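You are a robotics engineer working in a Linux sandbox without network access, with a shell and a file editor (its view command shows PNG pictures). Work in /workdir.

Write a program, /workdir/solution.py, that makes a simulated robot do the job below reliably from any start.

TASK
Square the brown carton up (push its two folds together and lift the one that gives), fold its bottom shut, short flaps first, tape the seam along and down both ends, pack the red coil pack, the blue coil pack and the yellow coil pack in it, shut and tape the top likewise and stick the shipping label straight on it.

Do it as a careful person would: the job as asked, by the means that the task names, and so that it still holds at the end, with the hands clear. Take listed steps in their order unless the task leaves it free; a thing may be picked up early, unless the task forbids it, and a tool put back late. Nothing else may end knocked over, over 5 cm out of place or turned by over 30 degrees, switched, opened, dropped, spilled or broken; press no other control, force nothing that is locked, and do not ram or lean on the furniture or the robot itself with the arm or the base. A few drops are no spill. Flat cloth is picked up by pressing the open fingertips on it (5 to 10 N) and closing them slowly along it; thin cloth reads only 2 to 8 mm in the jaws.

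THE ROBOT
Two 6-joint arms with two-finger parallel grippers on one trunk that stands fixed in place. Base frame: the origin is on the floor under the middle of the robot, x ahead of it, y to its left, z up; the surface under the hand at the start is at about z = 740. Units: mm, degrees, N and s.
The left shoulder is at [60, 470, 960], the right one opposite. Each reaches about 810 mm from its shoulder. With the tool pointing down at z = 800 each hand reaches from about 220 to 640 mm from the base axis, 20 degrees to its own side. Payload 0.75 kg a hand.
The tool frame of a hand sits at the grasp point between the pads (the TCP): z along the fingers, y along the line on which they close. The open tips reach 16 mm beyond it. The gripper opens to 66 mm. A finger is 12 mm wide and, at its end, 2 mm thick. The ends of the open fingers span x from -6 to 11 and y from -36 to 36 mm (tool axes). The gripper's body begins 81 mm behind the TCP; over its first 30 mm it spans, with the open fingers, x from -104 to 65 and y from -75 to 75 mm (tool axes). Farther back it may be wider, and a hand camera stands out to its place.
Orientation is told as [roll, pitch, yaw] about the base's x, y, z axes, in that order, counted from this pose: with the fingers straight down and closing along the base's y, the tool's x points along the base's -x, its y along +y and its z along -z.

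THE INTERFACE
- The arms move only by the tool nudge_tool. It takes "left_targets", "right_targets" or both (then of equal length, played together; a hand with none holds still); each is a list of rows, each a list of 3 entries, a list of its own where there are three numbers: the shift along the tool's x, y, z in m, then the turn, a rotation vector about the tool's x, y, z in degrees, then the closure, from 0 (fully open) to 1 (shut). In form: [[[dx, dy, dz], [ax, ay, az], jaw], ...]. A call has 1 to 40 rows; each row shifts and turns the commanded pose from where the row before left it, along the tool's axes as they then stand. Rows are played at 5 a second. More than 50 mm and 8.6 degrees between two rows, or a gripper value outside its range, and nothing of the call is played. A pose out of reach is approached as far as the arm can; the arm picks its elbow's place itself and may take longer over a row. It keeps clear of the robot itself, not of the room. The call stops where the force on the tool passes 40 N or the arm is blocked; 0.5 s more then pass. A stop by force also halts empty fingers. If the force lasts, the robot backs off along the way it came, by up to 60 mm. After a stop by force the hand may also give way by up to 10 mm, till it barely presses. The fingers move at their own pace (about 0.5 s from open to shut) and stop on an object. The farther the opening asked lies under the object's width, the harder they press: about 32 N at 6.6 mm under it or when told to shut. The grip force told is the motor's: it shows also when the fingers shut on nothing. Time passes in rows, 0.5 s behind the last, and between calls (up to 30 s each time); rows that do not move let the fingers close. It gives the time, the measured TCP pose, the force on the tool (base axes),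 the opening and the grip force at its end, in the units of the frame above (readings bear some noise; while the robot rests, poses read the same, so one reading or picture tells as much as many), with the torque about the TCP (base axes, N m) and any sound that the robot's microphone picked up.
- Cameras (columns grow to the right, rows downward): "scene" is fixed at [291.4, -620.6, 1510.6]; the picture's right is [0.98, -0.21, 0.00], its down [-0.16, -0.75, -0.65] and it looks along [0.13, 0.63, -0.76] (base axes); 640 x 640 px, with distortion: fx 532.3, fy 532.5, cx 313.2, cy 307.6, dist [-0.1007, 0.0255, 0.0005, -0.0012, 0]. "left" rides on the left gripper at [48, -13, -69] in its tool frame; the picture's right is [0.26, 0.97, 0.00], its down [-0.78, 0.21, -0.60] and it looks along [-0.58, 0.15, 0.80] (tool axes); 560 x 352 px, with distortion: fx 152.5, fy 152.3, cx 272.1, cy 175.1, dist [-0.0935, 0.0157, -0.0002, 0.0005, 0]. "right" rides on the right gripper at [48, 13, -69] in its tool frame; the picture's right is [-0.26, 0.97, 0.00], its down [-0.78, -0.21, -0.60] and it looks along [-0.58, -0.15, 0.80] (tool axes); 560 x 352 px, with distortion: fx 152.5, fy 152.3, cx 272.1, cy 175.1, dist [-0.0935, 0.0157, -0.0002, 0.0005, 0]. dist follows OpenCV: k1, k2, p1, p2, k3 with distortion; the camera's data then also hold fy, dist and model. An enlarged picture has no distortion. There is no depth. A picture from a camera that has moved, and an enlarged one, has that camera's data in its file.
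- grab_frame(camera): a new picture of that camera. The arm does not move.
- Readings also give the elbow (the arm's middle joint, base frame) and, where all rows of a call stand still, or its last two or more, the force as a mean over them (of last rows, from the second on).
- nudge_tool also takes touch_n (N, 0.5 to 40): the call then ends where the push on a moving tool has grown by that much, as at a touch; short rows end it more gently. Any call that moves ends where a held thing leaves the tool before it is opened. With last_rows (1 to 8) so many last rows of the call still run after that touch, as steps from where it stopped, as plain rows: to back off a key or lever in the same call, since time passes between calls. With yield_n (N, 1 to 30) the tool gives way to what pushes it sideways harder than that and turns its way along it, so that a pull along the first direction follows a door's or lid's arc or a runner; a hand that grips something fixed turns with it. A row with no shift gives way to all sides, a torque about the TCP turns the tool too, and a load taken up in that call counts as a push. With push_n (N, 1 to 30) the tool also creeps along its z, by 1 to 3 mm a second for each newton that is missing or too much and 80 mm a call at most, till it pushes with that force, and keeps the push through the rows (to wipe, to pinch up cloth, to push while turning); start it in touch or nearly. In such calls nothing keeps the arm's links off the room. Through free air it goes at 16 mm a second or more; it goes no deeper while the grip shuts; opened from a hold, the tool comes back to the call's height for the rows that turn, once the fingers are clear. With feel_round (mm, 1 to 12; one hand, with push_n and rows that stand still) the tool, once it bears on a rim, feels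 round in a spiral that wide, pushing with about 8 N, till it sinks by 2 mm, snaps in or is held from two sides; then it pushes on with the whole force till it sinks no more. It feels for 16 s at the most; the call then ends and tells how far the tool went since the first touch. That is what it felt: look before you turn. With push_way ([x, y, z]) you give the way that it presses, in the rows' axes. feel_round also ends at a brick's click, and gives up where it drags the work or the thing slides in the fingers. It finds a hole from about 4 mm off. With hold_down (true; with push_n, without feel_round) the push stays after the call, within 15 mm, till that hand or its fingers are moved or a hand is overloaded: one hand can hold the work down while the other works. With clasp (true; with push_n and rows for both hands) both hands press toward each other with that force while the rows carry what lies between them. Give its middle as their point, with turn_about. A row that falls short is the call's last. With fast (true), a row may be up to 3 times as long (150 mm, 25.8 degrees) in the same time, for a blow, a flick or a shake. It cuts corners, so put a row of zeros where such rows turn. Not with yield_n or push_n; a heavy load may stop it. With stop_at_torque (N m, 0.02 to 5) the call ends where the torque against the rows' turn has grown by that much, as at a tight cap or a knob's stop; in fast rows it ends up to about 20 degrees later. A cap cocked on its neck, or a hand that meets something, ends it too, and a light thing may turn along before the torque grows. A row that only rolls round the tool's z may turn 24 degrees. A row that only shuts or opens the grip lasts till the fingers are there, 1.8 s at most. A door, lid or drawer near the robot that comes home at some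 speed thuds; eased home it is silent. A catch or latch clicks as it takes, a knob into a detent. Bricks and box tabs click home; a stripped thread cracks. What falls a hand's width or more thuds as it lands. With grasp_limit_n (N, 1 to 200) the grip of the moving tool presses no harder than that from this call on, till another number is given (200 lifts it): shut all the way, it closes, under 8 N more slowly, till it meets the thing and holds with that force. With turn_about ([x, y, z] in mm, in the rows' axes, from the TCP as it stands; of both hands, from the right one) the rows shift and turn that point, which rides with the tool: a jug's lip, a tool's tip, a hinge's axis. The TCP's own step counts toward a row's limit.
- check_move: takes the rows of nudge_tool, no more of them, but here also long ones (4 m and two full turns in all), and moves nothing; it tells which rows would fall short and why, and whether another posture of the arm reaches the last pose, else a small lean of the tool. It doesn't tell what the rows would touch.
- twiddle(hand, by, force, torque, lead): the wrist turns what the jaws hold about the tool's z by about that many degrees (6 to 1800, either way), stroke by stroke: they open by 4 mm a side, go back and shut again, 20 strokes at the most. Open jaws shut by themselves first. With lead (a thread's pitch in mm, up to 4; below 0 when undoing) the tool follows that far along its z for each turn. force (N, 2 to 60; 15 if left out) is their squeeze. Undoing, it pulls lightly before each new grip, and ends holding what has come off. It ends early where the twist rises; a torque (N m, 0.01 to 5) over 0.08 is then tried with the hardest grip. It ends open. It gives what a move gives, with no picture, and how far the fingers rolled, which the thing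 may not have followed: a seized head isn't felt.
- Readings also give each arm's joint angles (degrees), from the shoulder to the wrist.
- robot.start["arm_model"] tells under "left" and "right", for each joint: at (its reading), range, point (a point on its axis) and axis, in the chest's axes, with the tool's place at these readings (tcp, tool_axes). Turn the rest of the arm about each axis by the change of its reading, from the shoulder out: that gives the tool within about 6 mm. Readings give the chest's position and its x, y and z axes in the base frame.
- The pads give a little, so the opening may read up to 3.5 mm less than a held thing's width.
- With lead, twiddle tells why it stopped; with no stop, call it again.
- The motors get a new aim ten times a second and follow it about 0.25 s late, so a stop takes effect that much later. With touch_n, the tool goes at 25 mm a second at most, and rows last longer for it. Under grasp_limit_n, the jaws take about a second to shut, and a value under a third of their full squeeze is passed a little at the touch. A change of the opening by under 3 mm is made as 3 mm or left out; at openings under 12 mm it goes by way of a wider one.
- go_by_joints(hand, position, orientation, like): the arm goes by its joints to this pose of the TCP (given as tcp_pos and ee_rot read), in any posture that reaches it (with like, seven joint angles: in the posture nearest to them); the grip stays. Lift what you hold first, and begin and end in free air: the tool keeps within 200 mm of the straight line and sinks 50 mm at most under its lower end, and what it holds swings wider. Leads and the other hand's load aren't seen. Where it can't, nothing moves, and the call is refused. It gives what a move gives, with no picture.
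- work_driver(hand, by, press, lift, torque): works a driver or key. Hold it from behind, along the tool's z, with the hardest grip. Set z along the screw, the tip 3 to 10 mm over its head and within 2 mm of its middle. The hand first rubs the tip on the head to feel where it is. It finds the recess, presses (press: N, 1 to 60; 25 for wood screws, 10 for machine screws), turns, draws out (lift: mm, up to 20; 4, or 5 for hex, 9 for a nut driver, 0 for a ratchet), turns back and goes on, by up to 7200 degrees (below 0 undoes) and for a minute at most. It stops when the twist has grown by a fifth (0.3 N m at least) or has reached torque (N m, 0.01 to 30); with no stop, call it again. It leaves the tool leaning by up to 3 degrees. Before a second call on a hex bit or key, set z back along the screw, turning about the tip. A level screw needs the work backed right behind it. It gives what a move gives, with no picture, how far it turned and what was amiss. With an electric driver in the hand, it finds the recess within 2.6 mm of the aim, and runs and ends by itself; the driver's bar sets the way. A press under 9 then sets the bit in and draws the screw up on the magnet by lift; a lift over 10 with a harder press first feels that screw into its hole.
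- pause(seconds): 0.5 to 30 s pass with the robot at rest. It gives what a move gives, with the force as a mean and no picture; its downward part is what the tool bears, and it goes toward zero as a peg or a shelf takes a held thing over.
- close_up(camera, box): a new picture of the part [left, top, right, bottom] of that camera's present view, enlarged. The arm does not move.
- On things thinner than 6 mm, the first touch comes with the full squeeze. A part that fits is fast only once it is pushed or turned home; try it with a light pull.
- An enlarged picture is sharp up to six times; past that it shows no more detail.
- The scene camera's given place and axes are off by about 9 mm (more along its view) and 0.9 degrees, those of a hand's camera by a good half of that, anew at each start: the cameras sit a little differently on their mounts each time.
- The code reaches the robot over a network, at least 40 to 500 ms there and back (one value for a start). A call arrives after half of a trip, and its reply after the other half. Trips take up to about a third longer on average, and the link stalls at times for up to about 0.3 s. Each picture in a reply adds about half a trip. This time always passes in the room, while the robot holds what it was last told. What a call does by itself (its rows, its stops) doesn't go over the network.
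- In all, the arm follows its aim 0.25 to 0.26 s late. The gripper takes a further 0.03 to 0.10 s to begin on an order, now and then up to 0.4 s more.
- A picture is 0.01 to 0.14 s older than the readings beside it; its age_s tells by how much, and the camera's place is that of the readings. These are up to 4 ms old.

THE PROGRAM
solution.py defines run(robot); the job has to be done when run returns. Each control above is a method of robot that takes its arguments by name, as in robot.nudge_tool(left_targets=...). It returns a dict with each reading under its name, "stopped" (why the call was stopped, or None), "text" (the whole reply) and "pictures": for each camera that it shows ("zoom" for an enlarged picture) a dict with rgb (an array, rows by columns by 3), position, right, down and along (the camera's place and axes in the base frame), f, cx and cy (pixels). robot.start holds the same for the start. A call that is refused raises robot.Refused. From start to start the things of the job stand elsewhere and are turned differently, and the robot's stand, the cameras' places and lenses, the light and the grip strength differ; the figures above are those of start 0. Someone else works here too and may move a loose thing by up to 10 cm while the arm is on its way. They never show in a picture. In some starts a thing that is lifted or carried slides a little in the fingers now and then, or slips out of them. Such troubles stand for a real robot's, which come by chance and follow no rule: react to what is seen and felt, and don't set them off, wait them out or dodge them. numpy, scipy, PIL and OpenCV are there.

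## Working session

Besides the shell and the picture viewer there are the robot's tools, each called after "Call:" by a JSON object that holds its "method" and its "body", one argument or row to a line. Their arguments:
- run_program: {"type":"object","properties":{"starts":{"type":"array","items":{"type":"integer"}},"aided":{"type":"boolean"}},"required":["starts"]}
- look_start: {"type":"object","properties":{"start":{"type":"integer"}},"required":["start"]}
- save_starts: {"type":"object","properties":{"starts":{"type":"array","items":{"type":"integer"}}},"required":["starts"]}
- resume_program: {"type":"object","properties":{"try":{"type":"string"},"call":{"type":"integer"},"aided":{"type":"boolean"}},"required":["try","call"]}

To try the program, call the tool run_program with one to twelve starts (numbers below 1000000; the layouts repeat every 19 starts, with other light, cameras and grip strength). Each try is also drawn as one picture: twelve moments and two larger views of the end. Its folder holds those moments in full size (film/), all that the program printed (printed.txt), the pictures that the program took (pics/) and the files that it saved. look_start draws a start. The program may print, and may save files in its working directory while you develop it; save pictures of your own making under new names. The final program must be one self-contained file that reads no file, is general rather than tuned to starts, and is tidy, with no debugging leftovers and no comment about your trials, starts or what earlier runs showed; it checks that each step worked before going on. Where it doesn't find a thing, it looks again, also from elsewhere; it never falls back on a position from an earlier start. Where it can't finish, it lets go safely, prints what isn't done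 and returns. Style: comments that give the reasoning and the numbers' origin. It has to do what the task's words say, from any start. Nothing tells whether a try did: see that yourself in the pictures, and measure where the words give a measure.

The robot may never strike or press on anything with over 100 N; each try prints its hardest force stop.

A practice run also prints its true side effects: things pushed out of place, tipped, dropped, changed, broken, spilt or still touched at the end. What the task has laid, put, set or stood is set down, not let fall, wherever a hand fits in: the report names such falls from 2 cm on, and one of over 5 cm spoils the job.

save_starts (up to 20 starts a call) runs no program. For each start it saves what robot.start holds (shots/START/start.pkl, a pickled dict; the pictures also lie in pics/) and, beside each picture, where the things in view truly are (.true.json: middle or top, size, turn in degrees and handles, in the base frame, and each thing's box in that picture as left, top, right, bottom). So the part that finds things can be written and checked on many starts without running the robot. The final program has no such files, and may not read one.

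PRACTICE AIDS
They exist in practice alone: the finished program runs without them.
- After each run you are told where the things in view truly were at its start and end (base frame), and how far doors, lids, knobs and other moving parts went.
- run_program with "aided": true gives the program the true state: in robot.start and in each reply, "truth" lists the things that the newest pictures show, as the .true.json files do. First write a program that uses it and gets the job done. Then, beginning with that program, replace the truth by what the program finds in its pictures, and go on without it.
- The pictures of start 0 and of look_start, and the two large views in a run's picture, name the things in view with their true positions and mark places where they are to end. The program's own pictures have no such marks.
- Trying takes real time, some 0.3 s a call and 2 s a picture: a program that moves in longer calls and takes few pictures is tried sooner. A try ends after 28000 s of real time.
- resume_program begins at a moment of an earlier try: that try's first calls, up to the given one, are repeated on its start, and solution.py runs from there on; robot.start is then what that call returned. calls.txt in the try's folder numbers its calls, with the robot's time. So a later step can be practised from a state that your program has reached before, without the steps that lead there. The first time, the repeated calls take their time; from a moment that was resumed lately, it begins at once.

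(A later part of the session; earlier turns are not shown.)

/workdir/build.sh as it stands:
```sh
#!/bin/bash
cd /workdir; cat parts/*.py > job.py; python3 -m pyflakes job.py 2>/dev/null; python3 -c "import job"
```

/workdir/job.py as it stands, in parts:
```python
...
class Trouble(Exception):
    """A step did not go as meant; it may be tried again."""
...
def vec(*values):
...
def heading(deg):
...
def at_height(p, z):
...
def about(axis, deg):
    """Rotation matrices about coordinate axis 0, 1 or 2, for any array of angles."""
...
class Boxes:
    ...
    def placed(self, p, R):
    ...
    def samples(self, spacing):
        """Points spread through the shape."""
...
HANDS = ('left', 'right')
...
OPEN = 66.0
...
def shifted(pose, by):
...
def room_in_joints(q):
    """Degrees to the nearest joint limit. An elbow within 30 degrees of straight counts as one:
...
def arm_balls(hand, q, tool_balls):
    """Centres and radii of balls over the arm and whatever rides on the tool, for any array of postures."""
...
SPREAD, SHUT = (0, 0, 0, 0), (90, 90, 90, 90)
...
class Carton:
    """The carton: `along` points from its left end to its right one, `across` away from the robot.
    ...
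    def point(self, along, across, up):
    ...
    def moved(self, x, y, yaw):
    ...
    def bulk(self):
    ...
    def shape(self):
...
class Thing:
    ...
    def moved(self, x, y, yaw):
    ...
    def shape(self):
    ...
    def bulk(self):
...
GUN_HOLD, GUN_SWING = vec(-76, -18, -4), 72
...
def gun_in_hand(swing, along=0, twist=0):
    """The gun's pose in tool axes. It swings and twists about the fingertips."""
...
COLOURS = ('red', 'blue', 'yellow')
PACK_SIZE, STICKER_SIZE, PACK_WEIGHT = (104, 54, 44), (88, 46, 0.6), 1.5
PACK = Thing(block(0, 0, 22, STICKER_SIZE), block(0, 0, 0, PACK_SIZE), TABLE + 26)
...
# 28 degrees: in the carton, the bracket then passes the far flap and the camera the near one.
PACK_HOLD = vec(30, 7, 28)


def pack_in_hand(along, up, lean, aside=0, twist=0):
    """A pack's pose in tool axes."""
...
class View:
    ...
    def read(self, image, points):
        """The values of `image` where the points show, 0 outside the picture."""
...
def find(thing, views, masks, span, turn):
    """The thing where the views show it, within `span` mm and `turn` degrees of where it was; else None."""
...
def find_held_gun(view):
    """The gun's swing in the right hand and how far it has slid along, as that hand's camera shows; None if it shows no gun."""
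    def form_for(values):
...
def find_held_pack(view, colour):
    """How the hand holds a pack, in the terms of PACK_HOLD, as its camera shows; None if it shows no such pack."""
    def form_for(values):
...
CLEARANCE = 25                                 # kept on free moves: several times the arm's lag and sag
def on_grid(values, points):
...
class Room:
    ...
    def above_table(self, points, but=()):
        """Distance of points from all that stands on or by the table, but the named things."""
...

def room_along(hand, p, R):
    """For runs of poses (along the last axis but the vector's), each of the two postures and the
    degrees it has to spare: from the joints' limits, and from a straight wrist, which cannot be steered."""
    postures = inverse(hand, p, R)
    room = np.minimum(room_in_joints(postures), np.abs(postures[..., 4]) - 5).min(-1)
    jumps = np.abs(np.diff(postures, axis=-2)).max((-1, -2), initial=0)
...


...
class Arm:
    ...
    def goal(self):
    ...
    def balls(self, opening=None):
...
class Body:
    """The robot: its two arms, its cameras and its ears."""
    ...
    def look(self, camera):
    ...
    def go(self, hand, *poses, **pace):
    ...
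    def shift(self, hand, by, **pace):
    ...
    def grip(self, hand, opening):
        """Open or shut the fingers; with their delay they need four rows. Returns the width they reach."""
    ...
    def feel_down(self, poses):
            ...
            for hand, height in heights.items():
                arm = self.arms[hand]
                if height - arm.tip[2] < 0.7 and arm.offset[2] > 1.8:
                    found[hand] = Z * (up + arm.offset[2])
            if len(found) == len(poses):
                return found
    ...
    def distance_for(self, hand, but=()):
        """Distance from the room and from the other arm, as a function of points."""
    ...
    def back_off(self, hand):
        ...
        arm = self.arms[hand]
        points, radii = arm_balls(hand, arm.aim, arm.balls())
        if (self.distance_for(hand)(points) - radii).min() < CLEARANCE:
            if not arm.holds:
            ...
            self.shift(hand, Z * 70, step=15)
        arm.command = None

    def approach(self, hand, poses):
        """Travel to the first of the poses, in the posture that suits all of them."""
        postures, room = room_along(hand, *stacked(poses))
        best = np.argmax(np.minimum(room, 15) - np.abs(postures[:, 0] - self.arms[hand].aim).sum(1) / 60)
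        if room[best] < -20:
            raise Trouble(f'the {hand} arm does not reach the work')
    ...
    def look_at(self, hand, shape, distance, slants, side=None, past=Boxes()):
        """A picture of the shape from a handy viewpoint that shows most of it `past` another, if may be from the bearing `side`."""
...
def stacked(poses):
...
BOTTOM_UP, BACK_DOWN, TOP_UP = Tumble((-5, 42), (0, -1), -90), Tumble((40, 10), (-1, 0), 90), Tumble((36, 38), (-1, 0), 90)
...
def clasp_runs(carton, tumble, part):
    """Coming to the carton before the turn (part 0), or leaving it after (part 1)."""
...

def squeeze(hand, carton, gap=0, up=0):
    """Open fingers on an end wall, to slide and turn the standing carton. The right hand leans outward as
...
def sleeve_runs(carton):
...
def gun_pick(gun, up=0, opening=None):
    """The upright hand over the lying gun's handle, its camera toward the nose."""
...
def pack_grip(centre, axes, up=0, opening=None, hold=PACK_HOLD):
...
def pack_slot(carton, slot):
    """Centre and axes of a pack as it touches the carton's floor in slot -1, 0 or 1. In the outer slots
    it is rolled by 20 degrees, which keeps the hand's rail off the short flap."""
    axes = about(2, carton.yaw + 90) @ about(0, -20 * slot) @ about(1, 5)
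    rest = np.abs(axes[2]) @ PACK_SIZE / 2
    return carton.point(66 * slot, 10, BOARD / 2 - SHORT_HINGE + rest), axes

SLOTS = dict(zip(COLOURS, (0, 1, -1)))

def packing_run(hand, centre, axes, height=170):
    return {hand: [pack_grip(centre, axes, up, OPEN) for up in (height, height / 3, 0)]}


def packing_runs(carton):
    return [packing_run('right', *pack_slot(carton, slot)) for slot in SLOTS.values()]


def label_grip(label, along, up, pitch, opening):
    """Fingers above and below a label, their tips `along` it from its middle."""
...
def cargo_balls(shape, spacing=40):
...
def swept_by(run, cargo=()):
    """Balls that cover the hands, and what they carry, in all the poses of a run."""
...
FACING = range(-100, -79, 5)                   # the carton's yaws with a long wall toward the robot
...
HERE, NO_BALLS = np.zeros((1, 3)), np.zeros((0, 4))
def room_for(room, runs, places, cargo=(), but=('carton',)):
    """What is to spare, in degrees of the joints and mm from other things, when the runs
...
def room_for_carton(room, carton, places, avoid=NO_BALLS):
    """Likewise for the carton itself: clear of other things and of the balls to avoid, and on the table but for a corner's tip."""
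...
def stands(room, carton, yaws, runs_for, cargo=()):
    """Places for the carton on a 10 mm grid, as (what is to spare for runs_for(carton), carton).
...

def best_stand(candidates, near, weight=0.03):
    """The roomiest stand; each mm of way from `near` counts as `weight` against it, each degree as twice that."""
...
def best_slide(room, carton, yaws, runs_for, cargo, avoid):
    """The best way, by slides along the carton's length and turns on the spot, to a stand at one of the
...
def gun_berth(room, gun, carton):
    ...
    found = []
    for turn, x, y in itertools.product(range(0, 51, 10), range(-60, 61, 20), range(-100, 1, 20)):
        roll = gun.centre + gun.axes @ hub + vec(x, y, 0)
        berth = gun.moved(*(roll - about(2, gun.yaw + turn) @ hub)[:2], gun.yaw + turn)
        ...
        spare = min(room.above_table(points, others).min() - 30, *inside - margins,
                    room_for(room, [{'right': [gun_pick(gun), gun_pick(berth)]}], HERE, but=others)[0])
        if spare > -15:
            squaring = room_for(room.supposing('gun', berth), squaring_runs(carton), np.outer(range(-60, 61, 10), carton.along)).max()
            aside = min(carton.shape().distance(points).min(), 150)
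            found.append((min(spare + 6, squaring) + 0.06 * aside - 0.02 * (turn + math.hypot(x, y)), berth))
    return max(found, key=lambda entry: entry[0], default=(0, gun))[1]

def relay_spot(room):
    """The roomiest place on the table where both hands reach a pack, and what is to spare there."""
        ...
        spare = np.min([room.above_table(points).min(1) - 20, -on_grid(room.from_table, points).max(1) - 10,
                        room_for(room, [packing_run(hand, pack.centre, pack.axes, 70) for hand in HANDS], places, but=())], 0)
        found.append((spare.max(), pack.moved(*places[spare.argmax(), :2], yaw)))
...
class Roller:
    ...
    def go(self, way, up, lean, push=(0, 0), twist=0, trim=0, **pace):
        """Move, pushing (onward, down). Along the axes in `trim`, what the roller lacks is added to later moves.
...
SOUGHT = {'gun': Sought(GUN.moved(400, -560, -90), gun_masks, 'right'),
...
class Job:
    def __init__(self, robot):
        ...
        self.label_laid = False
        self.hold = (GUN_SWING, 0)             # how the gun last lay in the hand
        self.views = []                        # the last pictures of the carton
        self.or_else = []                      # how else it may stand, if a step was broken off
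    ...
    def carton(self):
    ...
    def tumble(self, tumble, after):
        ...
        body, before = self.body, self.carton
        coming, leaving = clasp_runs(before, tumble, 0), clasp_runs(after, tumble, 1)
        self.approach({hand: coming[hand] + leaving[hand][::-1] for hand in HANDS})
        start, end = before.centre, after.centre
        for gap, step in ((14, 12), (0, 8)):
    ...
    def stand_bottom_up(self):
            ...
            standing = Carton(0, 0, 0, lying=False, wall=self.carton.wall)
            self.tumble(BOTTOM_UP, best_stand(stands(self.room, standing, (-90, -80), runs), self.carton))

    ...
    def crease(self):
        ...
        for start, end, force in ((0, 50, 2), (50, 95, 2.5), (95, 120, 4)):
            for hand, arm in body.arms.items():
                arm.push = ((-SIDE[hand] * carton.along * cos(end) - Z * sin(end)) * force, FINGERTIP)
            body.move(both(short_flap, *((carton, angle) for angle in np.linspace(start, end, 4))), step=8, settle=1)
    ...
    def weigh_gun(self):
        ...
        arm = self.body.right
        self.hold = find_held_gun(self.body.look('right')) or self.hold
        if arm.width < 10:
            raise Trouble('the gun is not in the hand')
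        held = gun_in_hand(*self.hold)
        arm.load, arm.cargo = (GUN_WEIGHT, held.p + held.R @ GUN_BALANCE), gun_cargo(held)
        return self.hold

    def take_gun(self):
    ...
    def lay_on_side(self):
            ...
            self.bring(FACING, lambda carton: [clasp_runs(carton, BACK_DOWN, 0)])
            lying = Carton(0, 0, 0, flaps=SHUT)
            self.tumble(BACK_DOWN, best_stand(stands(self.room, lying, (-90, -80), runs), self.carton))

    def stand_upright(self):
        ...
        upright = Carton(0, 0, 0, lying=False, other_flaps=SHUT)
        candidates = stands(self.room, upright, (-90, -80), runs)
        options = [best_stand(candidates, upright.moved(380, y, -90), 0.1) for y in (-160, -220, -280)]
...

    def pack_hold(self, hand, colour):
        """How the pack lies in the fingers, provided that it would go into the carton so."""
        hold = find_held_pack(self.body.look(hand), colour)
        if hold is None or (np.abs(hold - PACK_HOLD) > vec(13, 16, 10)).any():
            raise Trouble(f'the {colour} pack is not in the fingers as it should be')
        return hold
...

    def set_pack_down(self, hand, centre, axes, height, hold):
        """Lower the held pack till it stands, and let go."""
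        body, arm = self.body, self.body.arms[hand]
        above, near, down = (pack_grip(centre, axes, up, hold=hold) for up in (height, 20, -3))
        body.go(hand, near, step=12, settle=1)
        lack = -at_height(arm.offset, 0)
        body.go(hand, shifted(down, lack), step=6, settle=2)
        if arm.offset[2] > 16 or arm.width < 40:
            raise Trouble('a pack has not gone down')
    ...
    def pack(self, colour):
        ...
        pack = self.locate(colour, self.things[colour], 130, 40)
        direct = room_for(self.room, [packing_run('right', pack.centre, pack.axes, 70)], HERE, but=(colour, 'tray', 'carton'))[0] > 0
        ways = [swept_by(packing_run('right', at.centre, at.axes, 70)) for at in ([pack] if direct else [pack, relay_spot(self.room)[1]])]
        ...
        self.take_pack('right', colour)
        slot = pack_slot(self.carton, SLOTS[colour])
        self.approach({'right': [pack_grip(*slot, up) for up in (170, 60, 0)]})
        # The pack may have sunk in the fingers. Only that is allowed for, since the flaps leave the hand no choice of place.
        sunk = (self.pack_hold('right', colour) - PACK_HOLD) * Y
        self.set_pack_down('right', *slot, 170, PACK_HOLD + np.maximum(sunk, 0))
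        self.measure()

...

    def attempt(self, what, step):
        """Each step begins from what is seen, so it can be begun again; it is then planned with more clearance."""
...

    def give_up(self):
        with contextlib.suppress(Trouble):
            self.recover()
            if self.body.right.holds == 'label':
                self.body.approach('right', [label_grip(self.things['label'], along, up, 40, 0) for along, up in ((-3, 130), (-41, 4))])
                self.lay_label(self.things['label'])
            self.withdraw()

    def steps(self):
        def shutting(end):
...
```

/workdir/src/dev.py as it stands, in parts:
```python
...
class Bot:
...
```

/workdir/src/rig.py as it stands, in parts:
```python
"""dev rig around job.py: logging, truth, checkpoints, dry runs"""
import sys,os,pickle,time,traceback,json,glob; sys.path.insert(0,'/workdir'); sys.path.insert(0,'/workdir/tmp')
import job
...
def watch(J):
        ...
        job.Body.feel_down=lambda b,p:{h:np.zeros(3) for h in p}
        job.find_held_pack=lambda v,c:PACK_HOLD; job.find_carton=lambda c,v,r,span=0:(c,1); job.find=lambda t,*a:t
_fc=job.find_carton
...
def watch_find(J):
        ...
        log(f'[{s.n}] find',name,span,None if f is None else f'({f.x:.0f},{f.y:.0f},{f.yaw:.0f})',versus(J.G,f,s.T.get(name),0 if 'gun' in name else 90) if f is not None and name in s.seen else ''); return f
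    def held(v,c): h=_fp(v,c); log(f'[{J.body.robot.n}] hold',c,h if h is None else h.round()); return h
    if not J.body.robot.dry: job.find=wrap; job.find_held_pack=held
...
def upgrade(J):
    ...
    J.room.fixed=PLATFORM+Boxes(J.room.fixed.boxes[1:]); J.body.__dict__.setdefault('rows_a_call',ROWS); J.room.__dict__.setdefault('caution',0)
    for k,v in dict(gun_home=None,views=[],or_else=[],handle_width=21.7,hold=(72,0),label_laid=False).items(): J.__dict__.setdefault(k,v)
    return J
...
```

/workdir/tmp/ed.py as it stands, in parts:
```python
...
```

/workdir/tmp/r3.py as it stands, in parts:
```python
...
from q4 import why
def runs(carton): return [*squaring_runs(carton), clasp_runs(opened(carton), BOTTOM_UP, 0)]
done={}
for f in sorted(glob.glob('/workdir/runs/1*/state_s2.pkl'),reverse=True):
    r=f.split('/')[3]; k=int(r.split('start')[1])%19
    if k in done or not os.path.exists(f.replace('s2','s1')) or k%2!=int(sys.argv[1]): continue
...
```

```bash
cd /workdir && cat > tmp/r4.py <<'E'
import sys; sys.path.insert(0,'/workdir/src')
from rig import *
import re
J=state('111_start3020','s7'); c=J.carton.moved(332.6,-144.5,-84.8); t=Carton(300,-90,-90,flaps=SHUT)
poses=clasp_runs(c,BACK_DOWN,0)['right']+clasp_runs(t,BACK_DOWN,1)['right'][::-1]
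q,r=room_along('right',*stacked(poses)); print(q.round(),r)
# all tumbles of the last runs: combined room
for f in sorted(glob.glob('/workdir/runs/11[01]*/state_s9.pkl')):
    run=f.split('/')[3]; out=[]
    for T,a,b in ((BOTTOM_UP,'s3','s4'),(BACK_DOWN,'s7','s8'),(TOP_UP,'s8','s9')):
        c,t=state(run,a).carton,state(run,b).carton
        if T is BACK_DOWN:
            m=re.findall(r'~ <lam (-?\d+),(-?\d+),(-?\d+)',open(f'/workdir/runs/{run}/log.txt').read())
            if m: c=c.moved(*map(float,m[0]))
        out.append([room_along(h,*stacked(clasp_runs(c,T,0)[h]+clasp_runs(t,T,1)[h][::-1]))[1].round().astype(int).tolist() for h in HANDS])
    print(run[9:],out)
E
python3 tmp/r4.py
```

```text
[[[  -3.   30.  115.   78.   98.  -56.]
  [  -1.   41.  113.   78.   96.  -65.]
  [   1.   41.  114.   80.   95.  -65.]
  [   0.   22.  122.   79.   92. -100.]
  [  10.   16.  135.   92.   83. -105.]
  [  13.   31.  143.  102.   82. -174.]
  [   9.   31.  144.   99.   82. -175.]
  [   7.   14.  146.   94.   81. -161.]]

 [[  -3.   30.  115. -102.  -98.  124.]
  [  -1.   41.  113. -102.  -96.  115.]
  [   1.   41.  114. -100.  -95.  115.]
  [   0.   22.  122. -101.  -92.   80.]
  [  10.   16.  135.  -88.  -83.   75.]
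  [  13.   31.  143.  -78.  -82.    6.]
  [   9.   31.  144.  -81.  -82.    5.]
  [   7.   14.  146.  -86.  -81.   19.]]] [0.2 6.6]
2014 [[[20, 20], [13, 11]], [[16, 22], [9, 5]], [[19, 20], [8, 12]]]
2015 [[[18, 18], [16, 13]], [[12, 21], [19, 0]], [[19, 19], [7, 2]]]
2016 [[[3, 22], [24, 3]], [[12, 20], [17, -2]], [[15, 15], [13, -2]]]
2017 [[[13, 13], [20, 8]], [[11, 20], [18, -3]], [[17, 18], [5, -1]]]
2018 [[[13, 21], [5, 10]], [[17, 25], [5, 8]], [[16, 19], [4, 9]]]
2019 [[[15, 15], [21, 7]], [[12, 21], [19, 0]], [[15, 15], [15, 0]]]
2020 [[[12, 18], [24, 13]], [[12, 18], [17, -1]], [[16, 16], [16, 0]]]
2021 [[[13, 15], [20, 8]], [[11, 21], [17, -1]], [[15, 15], [15, -1]]]
2023 [[[21, 21], [3, 11]], [[17, 22], [7, 5]], [[19, 19], [8, 10]]]
2028 [[[15, 15], [16, 7]], [[12, 17], [17, -3]], [[8, 8], [15, -6]]]
2029 [[[22, 22], [10, 12]], [[19, 22], [10, 5]], [[17, 17], [7, 10]]]
2030 [[[17, 22], [8, 14]], [[16, 25], [9, 9]], [[17, 20], [10, 13]]]
3002 [[[17, 25], [15, 14]], [[18, 26], [10, 3]], [[19, 19], [7, 12]]]
3005 [[[15, 15], [19, 9]], [[10, 21], [18, 0]], [[18, 18], [4, -1]]]
3007 [[[14, 14], [23, 8]], [[11, 23], [20, 1]], [[16, 16], [16, 1]]]
3008 [[[15, 15], [24, 8]], [[12, 19], [19, -1]], [[10, 10], [17, -4]]]
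3011 [[[15, 21], [12, 12]], [[8, 23], [16, 5]], [[20, 21], [9, 4]]]
3012 [[[22, 22], [0, 14]], [[12, 23], [1, 4]], [[17, 23], [6, 13]]]
3014 [[[16, 16], [8, 9]], [[11, 21], [17, -1]], [[15, 15], [15, 1]]]
3015 [[[20, 20], [10, 12]], [[9, 25], [16, 3]], [[17, 21], [5, 4]]]
3018 [[[16, 22], [9, 14]], [[11, 24], [2, 6]], [[17, 24], [10, 13]]]
3019 [[[21, 21], [9, 14]], [[16, 23], [5, 5]], [[19, 20], [7, 10]]]
3020 [[[16, 24], [8, 15]], [[17, 24], [-90, 7]], [[17, 21], [9, 16]]]
```

```bash
cd /workdir && cat > tmp/e2.py <<'E'
import sys; sys.path.insert(0,'/workdir/tmp')
from ed import *
sub('70',("for turn, x, y in itertools.product(range(0, 51, 10), range(-60, 61, 20), range(-100, 1, 20)):\n",
"# Past a yaw of -47 degrees, the hand's bracket comes so near the arm's own foot that the robot holds back.\n    for turn, x, y in itertools.product(np.linspace(0, min(50, -47 - gun.yaw), 6), range(-60, 61, 15), range(-100, 1, 10)):\n"),
("[gun_pick(gun), gun_pick(berth)]}], HERE, but=others)[0])","[gun_pick(berth, opening=OPEN)]}], HERE, but=others)[0] - 4)"),
("np.outer(range(-60, 61, 10), carton.along)","np.outer(range(-80, 81, 10), carton.along)"),
("min(spare + 6, squaring)","min(spare + 10, squaring)"),
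('''def best_stand(candidates''','''def landings(room, before, tumble, after, runs_for):
    """Stands for the carton after a tumble. The arms cannot change posture on the way, so one has to suit both its ends."""
    def lack(carton):
        return max(12 - min(room_along(hand, *stacked(poses))[1].max() for hand, poses in tumbling_run(before, tumble, carton).items()), 0)

    found = stands(room, after, (-90, -80), lambda carton: [clasp_runs(carton, tumble, 1), *runs_for(carton)])
    return [(spare - 0.7 * lack(carton), carton) for spare, carton in found if spare > -10]


def best_stand(candidates'''),
('''def squeeze(hand, carton''','''def tumbling_run(before, tumble, after):
    coming, leaving = clasp_runs(before, tumble, 0), clasp_runs(after, tumble, 1)
    return {hand: coming[hand] + leaving[hand][::-1] for hand in HANDS}


def squeeze(hand, carton'''))
sub('80',("""        coming, leaving = clasp_runs(before, tumble, 0), clasp_runs(after, tumble, 1)
        self.approach({hand: coming[hand] + leaving[hand][::-1] for hand in HANDS})
""","""        self.approach(tumbling_run(before, tumble, after))
"""),
("""        def runs(carton):
            return [clasp_runs(carton, BOTTOM_UP, 1), *sleeve_runs(carton)]

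""",""),
("best_stand(stands(self.room, standing, (-90, -80), runs), self.carton)","best_stand(landings(self.room, self.carton, BOTTOM_UP, standing, sleeve_runs), self.carton)"),
("""        def runs(carton):
            return [clasp_runs(carton, BACK_DOWN, 1), clasp_runs(carton, TOP_UP, 0)]

""",""),
("""            lying = Carton(0, 0, 0, flaps=SHUT)
            self.tumble(BACK_DOWN, best_stand(stands(self.room, lying, (-90, -80), runs), self.carton))
""","""            candidates = landings(self.room, self.carton, BACK_DOWN, Carton(0, 0, 0, flaps=SHUT), lambda carton: [clasp_runs(carton, TOP_UP, 0)])
            self.tumble(BACK_DOWN, best_stand(candidates, self.carton))
"""),
("""        def runs(carton):
            return [clasp_runs(carton, TOP_UP, 1), *packing_runs(carton)]

""",""),
("stands(self.room, upright, (-90, -80), runs)","landings(self.room, self.carton, TOP_UP, upright, packing_runs)"))
sub('50',("def room_along(hand, p, R):","def room_along(hand, p, R, offsets=0):"),
("from the joints' limits, and from a straight wrist, which cannot be steered.\"\"\"","from the joints' limits, and from a straight wrist, which cannot be steered.\n    The limits hold for the readings, which are off by `offsets`.\"\"\""),
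("room_in_joints(postures), np.abs(postures[..., 4]) - 5)","room_in_joints(postures - offsets), np.abs(postures[..., 4]) - 5)"))
sub('60',("""        postures, room = room_along(hand, *stacked(poses))
        best = np.argmax(np.minimum(room, 15) - np.abs(postures[:, 0] - self.arms[hand].aim).sum(1) / 60)
""","""        arm = self.arms[hand]
        postures, room = room_along(hand, *stacked(poses), arm.errors[:6])
        best = np.argmax(np.minimum(room, 15) + np.minimum(room, 8) - np.abs(postures[:, 0] - arm.aim).sum(1) / 60)
"""))
E
python3 tmp/e2.py && ./build.sh && export OMP_NUM_THREADS=1; (python3 tmp/r3.py 0 > tmp/o0 2>&1 & python3 tmp/r3.py 1 > tmp/o1 2>&1; wait); cat tmp/o0 tmp/o1 | sort -n | sed 's/ old [^ ]* / /'
```

```text
0 gun 373,-511,-104 new 329,-555,-54 | 373,-175,-88 ['373,-185,-88'] 18 ['18 rjoint p3 q4 w82', '20 l yellow p2 b3'] 4s 10s
1 gun 396,-506,-98 new 354,-553,-48 | 383,-147,-102 ['374,-191,-102'] 20 ['14 ljoint p1 q1 w46', '17 rjoint p8 q1 w35'] 3s 8s
2 gun 397,-577,-97 new 340,-614,-47 | 426,-210,-84 ['405,-212,-76'] 18 ['13 l yellow p2 b3', '18 ljoint p1 q1 w23'] 3s 8s
3 gun 380,-530,-104 new 351,-554,-54 | 415,-158,-113 ['393,-148,-95', '389,-188,-77', '395,-216,-77'] 19 ['18 ljoint p1 q1 w23', '24 rjoint p2 q5 w90'] 2s 11s
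4 gun 301,-505,-90 new 328,-547,-56 | 320,-150,-90 ['320,-189,-90'] 16 ['16 l yellow p2 b3', '19 rjoint p3 q4 w82'] 2s 8s
5 gun 355,-565,-89 new 333,-621,-47 | 425,-216,-82 [] 20 ['15 ljoint p1 q1 w31', '25 rjoint p8 q1 w54'] 4s 6s
6 gun 441,-605,-102 new 417,-625,-62 | 436,-160,-80 ['441,-185,-80', '411,-190,-80'] 20 ['20 ljoint p1 q1 w25', '22 rjoint p8 q1 w54'] 3s 10s
7 gun 400,-550,-89 new 348,-606,-47 | 416,-194,-90 ['392,-195,-80', '396,-222,-80'] 19 ['17 l yellow p2 b3', '18 ljoint p1 q1 w26'] 3s 11s
8 gun 387,-454,-102 new 344,-529,-52 | 414,-135,-108 ['401,-173,-90', '361,-173,-90'] 20 ['20 rjoint p8 q1 w40', '20 rjoint p3 q4 w81'] 3s 11s
9 gun 356,-542,-99 new 328,-558,-49 | 373,-166,-106 ['370,-178,-100'] 22 ['13 rjoint p8 q1 w34', '18 ljoint p1 q1 w42'] 2s 7s
10 gun 333,-544,-81 new 331,-558,-47 | 333,-153,-99 [] 20 ['15 rjoint p8 q5 w32', '24 rjoint p1 q4 w77'] 2s 5s
11 gun 397,-532,-91 new 344,-569,-47 | 387,-182,-84 [] 19 ['19 rjoint p1 q5 w84', '20 l yellow p2 b3'] 3s 6s
12 gun 364,-548,-91 new 341,-604,-47 | 384,-201,-99 ['361,-197,-90'] 21 ['18 rjoint p3 q4 w82', '19 l red p2 b3'] 3s 9s
13 gun 328,-515,-96 new 320,-537,-57 | 403,-116,-97 ['394,-185,-97', '363,-181,-97'] 21 ['14 l yellow p2 b3', '18 rjoint p8 q1 w36'] 2s 10s
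14 gun 473,-621,-85 new 439,-656,-47 | 447,-254,-104 ['403,-243,-87', '385,-244,-80'] 17 ['13 l yellow p2 b21', '16 ljoint p1 q1 w27'] 1s 8s
15 gun 350,-506,-90 new 343,-552,-47 | 370,-151,-90 ['370,-180,-90'] 21 ['15 l yellow p2 b3', '20 rjoint p3 q4 w81'] 3s 8s
16 gun 350,-456,-90 new 357,-512,-47 | 370,-101,-90 ['370,-170,-90'] 20 ['17 rjoint p8 q1 w40', '18 r gun p1 b3'] 3s 8s
17 gun 346,-508,-90 new 339,-554,-47 | 368,-154,-90 ['367,-183,-90'] 21 ['16 l yellow p2 b3', '19 rjoint p3 q4 w81'] 3s 9s
18 gun 347,-451,-89 new 287,-491,-89 | 364,-95,-90 ['364,-154,-90'] 15 ['12 rjoint p8 q1 w39', '22 rjoint p3 q4 w80'] 3s 8s
```

```bash
cd /workdir && cat > tmp/r5.py <<'E'
import sys; sys.path.insert(0,'/workdir/src')
from rig import *
from q4 import why
done={}; n=0; bad=0
for f in sorted(glob.glob('/workdir/runs/1*/state_s9.pkl'),reverse=True):
    r=f.split('/')[3]; k=int(r.split('start')[1])%19
    if k in done or k%2!=int(sys.argv[1]): continue
    done[k]=r; J=state(r,'s9'); room=J.room; c0=J.carton; del room.things['red']; s,spot=relay_spot(room); out=[]
    for rad,a in itertools.product((50,95),range(0,360,45)):
        J.note('carton',c0); room.things.pop('red',None)
        p=spot.moved(*(spot.centre+heading(a)*rad)[:2],spot.yaw); pts=p.bulk().samples(15)
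        if room.above_table(pts).min()<8 or on_grid(room.from_table,pts).max()>0: continue
        J.note('red',p); n+=1
        direct=room_for(room,[packing_run('right',p.centre,p.axes,70)],HERE,but=('red','tray','carton'))[0]>0
        avoid=np.vstack([swept_by(packing_run('right',at.centre,at.axes,70)) for at in ([p] if direct else [p,relay_spot(room)[1]])])
        here=min(room_for(room,packing_runs(c0),HERE),room_for_carton(room,c0,HERE,avoid))[0]; c=c0; stops=[]
        if here<=0:
            there,stops=best_slide(room,c0,FACING,packing_runs,(),avoid)
            if here<=there-3: c=stops[-1]
        J.note('carton',c); h='right' if direct else 'left'; run=[packing_run(h,p.centre,p.axes,70)]
        v=room_for(room,run,HERE,but=('red','tray'))[0]; w=room_for(room,packing_runs(c),HERE)[0]
        if min(v,w)<-2: bad+=1; out.append(f'{rad}@{a} {h[0]} {why(room,run,but=("red","tray"))[0]} pk{w:.0f} {len(stops)}')
    print(k,f'c {c0.x:.0f},{c0.y:.0f} relay {spot.x},{spot.y} {s:.0f}',out,flush=True)
print(99,n,bad)
E
export OMP_NUM_THREADS=1; (timeout 570 python3 tmp/r5.py 0 > tmp/o0 2>&1 & timeout 570 python3 tmp/r5.py 1 > tmp/o1 2>&1; wait); cat tmp/o0 tmp/o1 | sort -n
```

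```text
0 c 407,-130 relay 290.0,50.0 20 []
1 c 404,-143 relay 310.0,50.0 16 []
2 c 440,-192 relay 320.0,-10.0 22 []
3 c 384,-161 relay 310.0,20.0 12 []
4 c 383,-140 relay 280.0,40.0 18 ['50@225 l -15 l fixed p2 b3 pk13 0']
5 c 453,-170 relay 320.0,0.0 22 ['95@270 r -12 r carton p2 b5 pk15 1']
6 c 413,-285 relay 370.0,0.0 20 []
7 c 450,-180 relay 320.0,-10.0 22 []
8 c 441,-239 relay 320.0,-50.0 22 []
9 c 413,-131 relay 290.0,40.0 22 []
10 c 398,-101 relay 280.0,70.0 17 []
11 c 403,-139 relay 280.0,30.0 20 ['50@135 l -15 l fixed p2 b3 pk14 0', '50@225 l -15 l fixed p2 b3 pk14 0']
12 c 451,-172 relay 330.0,0.0 22 []
13 c 393,-131 relay 280.0,40.0 20 ['50@135 l -15 l fixed p2 b3 pk14 2', '50@225 l -15 l fixed p2 b3 pk15 0']
14 c 423,-292 relay 350.0,-60.0 18 []
15 c 400,-140 relay 280.0,30.0 20 ['50@135 l -15 l fixed p2 b3 pk14 0', '50@225 l -15 l fixed p2 b3 pk14 0']
16 c 413,-89 relay 280.0,70.0 17 []
17 c 402,-140 relay 280.0,30.0 20 ['50@135 l -15 l fixed p2 b3 pk14 0', '50@225 l -15 l fixed p2 b3 pk14 0']
18 c 413,-81 relay 280.0,70.0 16 []
99 38 9
99 39 1
```

```bash
cd /workdir && grep -n "^def find_held_pack" -A32 parts/40_seeing.py | cut -c1-190
```

```text
292:def find_held_pack(view, colour):
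293-    """How the hand holds a pack, in the terms of PACK_HOLD, as its camera shows; None if it shows no such pack."""
294-    def form_for(values):
295-        return PACK.form.placed(*pack_in_hand(*values)[:2]).placed(*view.tool[:2])
296-
297-    rim = view.rim(colour)
298-    patches = ndimage.label(view.pale() & view.lit & ~rim)[0]
299-    sticker = patches == 1 + np.bincount(view.read(patches, form_for(PACK_HOLD).samples(10)), minlength=2)[1:].argmax()
300-    outline = view.outline(sticker, ndimage.binary_dilation(rim, iterations=4) & ~sticker, form_for(PACK_HOLD), 40)
301-    fits = [fit_outlines(lambda values: [form_for(values)], (*PACK_HOLD + X * slid, 0, 0), (15, 10, 12, 3, 2), [[outline]], 20)
302-            for slid in (0, -25, -50)]
303-    # The sticker's long edges fit wherever the pack has slid to, so it counts as unmoved unless an end shows more.
304-    fit = max(fits, key=lambda fit: fit.support + 12 * (fit is fits[0]))
305-    return fit.values[:3] if fit.support > 80 else None
306-
307-
308-def calibrate(views, carton):
309-    """The robot's errors and the flat carton's place that make all views of it agree."""
310-    def shapes_for(values):
311-        for view in views:
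312-            view.place(values[3:])
313-        return [carton.moved(*values[:3]).shape()]
314-
315-    outlines = [v.outline(v.mask('card'), v.mask('table'), carton.shape(), 60) for v in views]
316-    fit = fit_outlines(shapes_for, [carton.x, carton.y, carton.yaw, *ERROR_SPREAD * 0], [50, 50, 10, *ERROR_SPREAD],
317-                       [outlines], 45)
318-    carton = carton.moved(*fit.values[:3])
319-    agreement = [np.sum(np.abs(misses(carton.shape(), [o])) < 2) for o in outlines]
320-    return fit.values[3:], carton, agreement
321-
322-
```

```bash
cd /workdir && cat > tmp/e3.py <<'E'
import sys; sys.path.insert(0,'/workdir/tmp')
from ed import *
sub('40',("def find_held_pack(view, colour):","def find_held_pack(view, colour, expected):"),
("form_for(PACK_HOLD).samples(10)","form_for(expected).samples(10)"),("& ~sticker, form_for(PACK_HOLD), 40)","& ~sticker, form_for(expected), 40)"),
("(*PACK_HOLD + X * slid, 0, 0)","(*expected + X * slid, 0, 0)"))
sub('30',("PACK_HOLD = vec(30, 7, 28)\n","PACK_HOLD = vec(30, 7, 28)\nODD_HOLDS = vec(30, 7, 5), vec(0, 7, 28)       # for a pack that lies hard by the platform, or before the carton\n"))
sub('70',("""def packing_run(hand, centre, axes, height=170):
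    return {hand: [pack_grip(centre, axes, up, OPEN) for up in (height, height / 3, 0)]}


def packing_runs(carton):
    return [packing_run('right', *pack_slot(carton, slot)) for slot in SLOTS.values()]
""","""def picking_run(hand, pack, hold=PACK_HOLD):
    return {hand: [pack_grip(pack.centre, pack.axes, up, OPEN, hold) for up in (70, 25, 0)]}


def packing_runs(carton):
    return [{'right': [pack_grip(*pack_slot(carton, slot), up, OPEN) for up in (170, 60, 0)]} for slot in SLOTS.values()]
"""),
("[packing_run(hand, pack.centre, pack.axes, 70) for hand in HANDS]","[picking_run(hand, pack) for hand in HANDS]"),
('''def relay_spot(room):''','''def best_grip(room, pack, but):
    """The hand and the hold to take a pack with. Where there is room, it is the right hand and the hold that suits the carton."""
    def merit(grip):
        hand, hold = grip
        return min(room_for(room, [picking_run(hand, pack, hold)], HERE, but=but)[0], 2) - (hand == 'left') - 6 * (hold is not PACK_HOLD)

    return max(itertools.product(HANDS, (PACK_HOLD, *ODD_HOLDS)), key=merit)


def relay_spot(room):'''))
cut('80','    def pack_hold(self','    def set_pack_down','''    def check_hold(self, hand, colour, hold):
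        """See how the pack lies in the fingers; it would not go into the carton if that were far from `hold`."""
        self.pack_hold = find_held_pack(self.body.look(hand), colour, hold)
        if self.pack_hold is None or (np.abs(self.pack_hold - hold) > vec(13, 16, 10)).any():
            self.pack_hold = hold
            raise Trouble(f'the {colour} pack is not in the fingers as it should be')

    def take_pack(self, hand, colour, hold):
        body, arm, pack = self.body, self.body.arms[hand], self.things[colour]
        self.approach(picking_run(hand, pack, hold), colour)
        # The open fingers have only 6 mm to spare on each side, hence a second look from close by.
        pack = find(pack, [body.look(hand)], SOUGHT[colour].masks, 8, 6) or pack
        at = partial(pack_grip, pack.centre, pack.axes, hold=hold)
        body.go(hand, at(35), step=10, settle=1)
        body.go(hand, shifted(at(0), -at_height(arm.offset, 0)), step=8, settle=1)
        if not 46 < body.grip(hand, 0) < 60:
            raise Trouble(f'the fingers missed the {colour} pack')
        self.check_hold(hand, colour, hold)
        held = pack_in_hand(*self.pack_hold)
        del self.room.things[colour]
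        arm.holds, arm.load, arm.cargo = colour, (PACK_WEIGHT, held.p), cargo_balls(PACK.body.placed(held.p, held.R), 27)
        body.go(hand, at(70), step=15)

''')
sub('80',("""        hold = find_held_pack(self.body.look(hand), colour)
        hold = PACK_HOLD if hold is None else hold
""","""        hold = find_held_pack(self.body.look(hand), colour, self.pack_hold)
        hold = self.pack_hold if hold is None else hold
"""),
("        self.hold = (GUN_SWING, 0)             # how the gun last lay in the hand\n","        self.gun_hold, self.pack_hold = (GUN_SWING, 0), PACK_HOLD    # how they last lay in the hand\n"),
("""        self.hold = find_held_gun(self.body.look('right')) or self.hold""","""        self.gun_hold = find_held_gun(self.body.look('right')) or self.gun_hold"""),
("gun_in_hand(*self.hold)","gun_in_hand(*self.gun_hold)"),("        return self.hold\n","        return self.gun_hold\n"))
cut('80',"        direct = room_for(self.room, [packing_run","        slot = pack_slot",'''        # Someone may have put the pack close to the carton, which then has to make way.
        hand, hold = best_grip(self.room, pack, (colour, 'tray', 'carton'))
        ways = [picking_run(hand, pack, hold)] + ([picking_run(hand, relay_spot(self.room)[1])] if hand == 'left' else [])
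        self.bring(FACING, packing_runs, avoid=np.vstack([swept_by(way) for way in ways]), enough=0)
        hand, hold = best_grip(self.room, pack, (colour, 'tray'))
        if hand == 'left' or hold is not PACK_HOLD:
            self.take_pack(hand, colour, hold)
            self.park_pack(hand)
            self.locate(colour, self.things[colour], 130, 40, hand='right')
        self.take_pack('right', colour, PACK_HOLD)
''')
sub('80',("""        sunk = (self.pack_hold('right', colour) - PACK_HOLD) * Y
        self.set_pack_down('right', *slot, 170, PACK_HOLD + np.maximum(sunk, 0))
""","""        self.check_hold('right', colour, PACK_HOLD)
        self.set_pack_down('right', *slot, 170, PACK_HOLD + np.maximum((self.pack_hold - PACK_HOLD) * Y, 0))
"""))
s=open('/workdir/src/rig.py').read()
s=s.replace("def held(v,c): h=_fp(v,c);","def held(v,c,e): h=_fp(v,c,e);").replace("job.find_held_pack=lambda v,c:PACK_HOLD","job.find_held_pack=lambda v,c,e:e").replace("hold=(72,0),label_laid","gun_hold=(72,0),pack_hold=PACK_HOLD,label_laid")
open('/workdir/src/rig.py','w').write(s)
E
python3 tmp/e3.py && ./build.sh && python3 -m pyflakes job.py; grep -n "packing_run(" job.py
cat > solution.py <<'E'
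import sys; sys.path.insert(0,'/workdir/src')
from rig import *
def run(robot):
    J=resume(robot,'111_start3002','s11'); watch_bring(J); watch_route(J)
    b=J.body
    def set_down(s,hand,centre,axes,height,hold):
        arm=b.arms[hand]
        if height<100: return _sd(s,hand,centre,axes,height,hold)
        at=lambda up: pack_grip(centre,axes,up,hold=hold)
        for up in (80,60,40,30,20,10,-3):
            b.go(hand,at(up),step=12,settle=2); feel(J,f'up {up}',['right'])
            t=b.robot.T.get('yellow coil pack'); log('   yellow',((true_of(J.G,t)[0]-J.carton.centre)@about(2,J.carton.yaw)).round(),'want',((centre+Z*up-J.carton.centre)@about(2,J.carton.yaw)).round(),'red',((true_of(J.G,b.robot.T['red coil pack'])[0]-J.carton.centre)@about(2,J.carton.yaw)).round())
        b.look('right')
        v=b.look_at('left',J.carton.shape(),390,(25,35,45),J.carton.yaw+180); v=b.look_at('left',J.carton.shape(),390,(25,35,45),J.carton.yaw+130)
        raise SystemError
    _sd=job.Job.set_pack_down; job.Job.set_pack_down=set_down
    try: J.pack('yellow')
    except SystemError: pass
E
```

```text
python3.13: No module named pyflakes
```

Call:
{"method": "resume_program", "body": {
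  "try": "111_start3002",
  "call": 446,
  "aided": true
}}

```text
start 3002: the program ran to its end; ended at 1196 s after 56 calls; force stops 0; side effects: order pack yellow is still touched; order carton front top is still touched; picture: runs/113_start3002/film.png
truly, at the start (base frame, mm): brown carton middle [365.0, -100.0, 742.0], turned -88.0 degrees; red coil pack middle [360.0, 329.0, 766.0], turned -102.0 degrees; brown carton inside top [320.0, -102.0, 819.0], turned -88.0 degrees; blue coil pack middle [339.0, 244.0, 766.0], turned -105.0 degrees; yellow coil pack middle [318.0, 158.0, 766.0], turned -102.0 degrees; shipping label middle [567.0, -227.0, 815.0], turned -78.0 degrees; brown carton left wall middle [363.0, -65.0, 749.0], turned to 2.0 degrees (shut 90.0, open 0.0); brown carton left bottom flap middle [279.0, -68.0, 749.0], turned to 0.0 degrees (shut 90.0, open 0.0); brown carton front bottom flap middle [276.0, -103.0, 742.0], turned to 0.0 degrees (shut 90.0, open 0.0); brown carton back wall middle [370.0, -249.0, 751.0], turned to 178.0 degrees (shut 90.0, open 0.0); brown carton back bottom flap middle [282.0, -253.0, 751.0], turned to 0.0 degrees (shut 90.0, open 0.0); grey pack tray middle [339.0, 244.0, 747.0], turned -104.0 degrees; brown carton left top flap middle [448.0, -61.0, 749.0], turned to 0.0 degrees (shut 90.0, open 0.0); brown carton front top flap middle [454.0, -96.0, 742.0], turned to 0.0 degrees (shut 90.0, open 0.0); brown carton right wall middle [372.0, -285.0, 744.0], turned to 2.0 degrees (shut 90.0, open 0.0); brown carton right bottom flap middle [287.0, -288.0, 744.0], turned to -0.0 degrees (shut 90.0, open 0.0)
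truly, at the end (base frame, mm): brown carton middle [479.0, -131.0, 792.0], turned -91.0 degrees; red coil pack middle [413.0, -126.0, 765.0], turned -90.0 degrees; brown carton inside top [402.0, -130.0, 748.0], turned -91.0 degrees; blue coil pack middle [413.0, -197.0, 769.0], turned -92.0 degrees; yellow coil pack middle [418.0, -60.0, 784.0], turned -91.0 degrees; shipping label middle [567.0, -227.0, 815.0], turned -78.0 degrees; brown carton left wall middle [403.0, -18.0, 792.0], turned to 89.9 degrees (shut 90.0, open 0.0); brown carton left bottom flap middle [402.0, -56.0, 745.0], turned to 89.7 degrees (shut 90.0, open 0.0); brown carton front bottom flap middle [440.0, -130.0, 742.0], turned to 90.0 degrees (shut 90.0, open 0.0); brown carton left top flap middle [403.0, -17.0, 877.0], turned to -1.4 degrees (shut 90.0, open 0.0); brown carton front top flap middle [479.0, -131.0, 881.0], turned to -1.0 degrees (shut 90.0, open 0.0); brown carton back bottom flap middle [363.0, -130.0, 742.0], turned to 90.0 degrees (shut 90.0, open 0.0); brown carton back wall middle [325.0, -129.0, 793.0], turned to 90.1 degrees (shut 90.0, open 0.0); brown carton back top flap middle [326.0, -129.0, 881.0], turned to 1.0 degrees (shut 90.0, open 0.0); brown carton right wall middle [401.0, -242.0, 792.0], turned to 89.9 degrees (shut 90.0, open 0.0); brown carton right top flap middle [401.0, -242.0, 877.0], turned to -0.0 degrees (shut 90.0, open 0.0)
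truly, parts that move: brown carton left wall turns from 90 (shut) to 0 (open) degrees: 2 at the start, 2 to 135 on the way, 89.9 at the end; brown carton left bottom flap turns from 90 (shut) to 0 (open) degrees: 0 at the start, 0 to 127.2 on the way, 89.7 at the end; brown carton front bottom flap turns from 90 (shut) to 0 (open) degrees: 0 at the start, -1.3 to 90.3 on the way, 90 at the end; brown carton back wall turns from 90 (shut) to 0 (open) degrees: 178 at the start, 45 to 178 on the way, 90.1 at the end; brown carton back bottom flap turns from 90 (shut) to 0 (open) degrees: 0 at the start, 0 to 90.3 on the way, 90 at the end; brown carton left top flap turns from 90 (shut) to 0 (open) degrees: 0 at the start, -1.4 to 0 on the way, -1.4 at the end; brown carton front top flap turns from 90 (shut) to 0 (open) degrees: 0 at the start, -1 to 2.5 on the way, -1 at the end; brown carton right wall turns from 90 (shut) to 0 (open) degrees: 2 at the start, 2 to 135 on the way, 89.9 at the end
```

```bash
cd /workdir && cut -c1-130 runs/113_start3002/log.txt | sed 's/ true .*//' | tail -18; ls runs/113_start3002/pics/*.png | tail -3; python3 tmp/pics.py 113_start3002 $(ls runs/113_start3002/pics/*.png | tail -2 | xargs -n1 basename | sed 's/.png/:130,40,430,260/')
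```

```text
[468] find yellow coil pack 130 (289,49,15) [-2.7 -2.   0.3]
[473] find yellow coil pack 8 (292,51,15) [ 0.2 -0.2 -0.1]
[477] hold yellow [34.  8. 27.]
[483] hold yellow [34.  8. 27.]
[485] up 80 r F[1 2 4] off[4 3 4] w53.5
   yellow [-70.  13.  72.] want [-66.  10.  70.] red [ -4.  10. -26.]
[487] up 60 r F[2 2 3] off[4 3 4] w53.5
   yellow [-71.  13.  52.] want [-66.  10.  50.] red [ -4.  10. -26.]
[489] up 40 r F[2 3 4] off[3 4 5] w53.5
   yellow [-71.  12.  34.] want [-66.  10.  30.] red [ -4.  10. -26.]
[491] up 30 r F[2 3 4] off[4 4 3] w53.5
   yellow [-71.  13.  22.] want [-66.  10.  20.] red [ -4.  10. -26.]
[493] up 20 r F[-1  1  7] off[ 5  6 10] w53.5
   yellow [-73.  14.  18.] want [-66.  10.  10.] red [ -4.  10. -26.]
[495] up 10 r F[1 1 3] off[4 4 4] w53.5
   yellow [-71.  13.   2.] want [-66.  10.  -0.] red [ -4.  10. -26.]
[497] up -3 r F[-4 -4  6] off[5 3 6] w53.5
   yellow [-70.  14.  -8.] want [-66.  10. -13.] red [ -4.  10. -28.]
runs/113_start3002/pics/553_right.png
runs/113_start3002/pics/555_left.png
runs/113_start3002/pics/557_left.png
```

View /workdir/tmp/z.png

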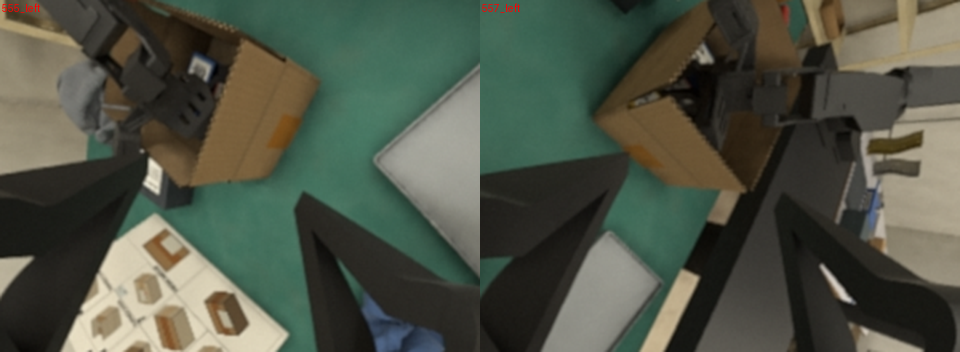

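```bash
cd /workdir && cat > tmp/e4.py <<'E'
import sys; sys.path.insert(0,'/workdir/tmp')
from ed import *
sub('70',("it is rolled by 20 degrees","it is rolled by 23 degrees"),("about(0, -20 * slot)","about(0, -23 * slot)"),("carton.point(66 * slot, 10","carton.point(65 * slot, 10"))
sub('80',("""for up in (height, 20, -3))
        body.go(hand, near, step=12, settle=1)
        lack = -at_height(arm.offset, 0)
        body.go(hand, shifted(down, lack), step=6, settle=2)
""","""for up in (height, 55, -3))
        body.go(hand, near, step=12, settle=1)
        # The hand lags by some mm, which is made up for before its rail and bracket pass the flaps' edges.
        lack = -at_height(arm.offset, 0)
        body.go(hand, shifted(near, lack - Z * 10), shifted(down, lack), step=6, settle=2)
"""))
cut('80',"        for hand, arm in body.arms.items():\n            if arm.holds == 'gun':","    def attempt(",'''        self.put_down()

    def put_down(self):
        for hand, arm in self.body.arms.items():
            if arm.holds == 'gun':
                self.put_gun()
            elif arm.holds in COLOURS:
                self.park_pack(hand)

    def put_label_back(self):
        if self.body.right.holds == 'label':
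            self.body.approach('right', [label_grip(self.things['label'], along, up, 40, 0) for along, up in ((-3, 130), (-41, 4))])
            self.lay_label(self.things['label'])

''')
cut('80',"    def give_up(self):","    def steps(",'''    def give_up(self):
        """Let go of everything, even if the carton can no longer be made out."""
        for step in (self.recover, self.put_down, self.put_label_back, self.withdraw):
            with contextlib.suppress(Trouble):
                step()

''')
cut('60',"        points, radii = arm_balls(hand, arm.aim, arm.balls())\n        if (self.distance_for","        arm.command = None\n\n    def approach",'''        for again in range(3):
            points, radii = arm_balls(hand, arm.aim, arm.balls())
            if (self.distance_for(hand)(points) - radii).min() > CLEARANCE:
                break
            if not arm.holds and not again:
                self.grip(hand, min(arm.width + 24, OPEN))
                self.shift(hand, Z * 10 - arm.goal.R[:, 2] * 45, step=10)
            self.shift(hand, Z * (45 if again else 70), step=15)
''')
E
python3 tmp/e4.py && ./build.sh && cat > solution.py <<'E'
import sys; sys.path.insert(0,'/workdir/src')
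from rig import *
def run(robot):
    J=resume(robot,'111_start3002','s11'); watch_bring(J); watch_route(J)
    b=J.body; sd=job.Job.set_pack_down; grip=job.Body.grip
    def g(s,hand,opening):
        if opening==OPEN: feel(J,'release',[hand],truth=False)
        return grip(s,hand,opening)
    job.Body.grip=g
    def go():
        for hand,hold in (('left',ODD_HOLDS[0]),('right',ODD_HOLDS[1]),('right',ODD_HOLDS[0]),('left',ODD_HOLDS[1])):
            J.locate('yellow',J.things['yellow'],130,40); log(hand,hold,room_for(J.room,[picking_run(hand,J.things['yellow'],hold)],HERE,but=('yellow','tray')))
            J.take_pack(hand,'yellow',hold); J.park_pack(hand)
        J.pack('yellow')
    guarded(J,go)
E
```

```text
(no output)
```

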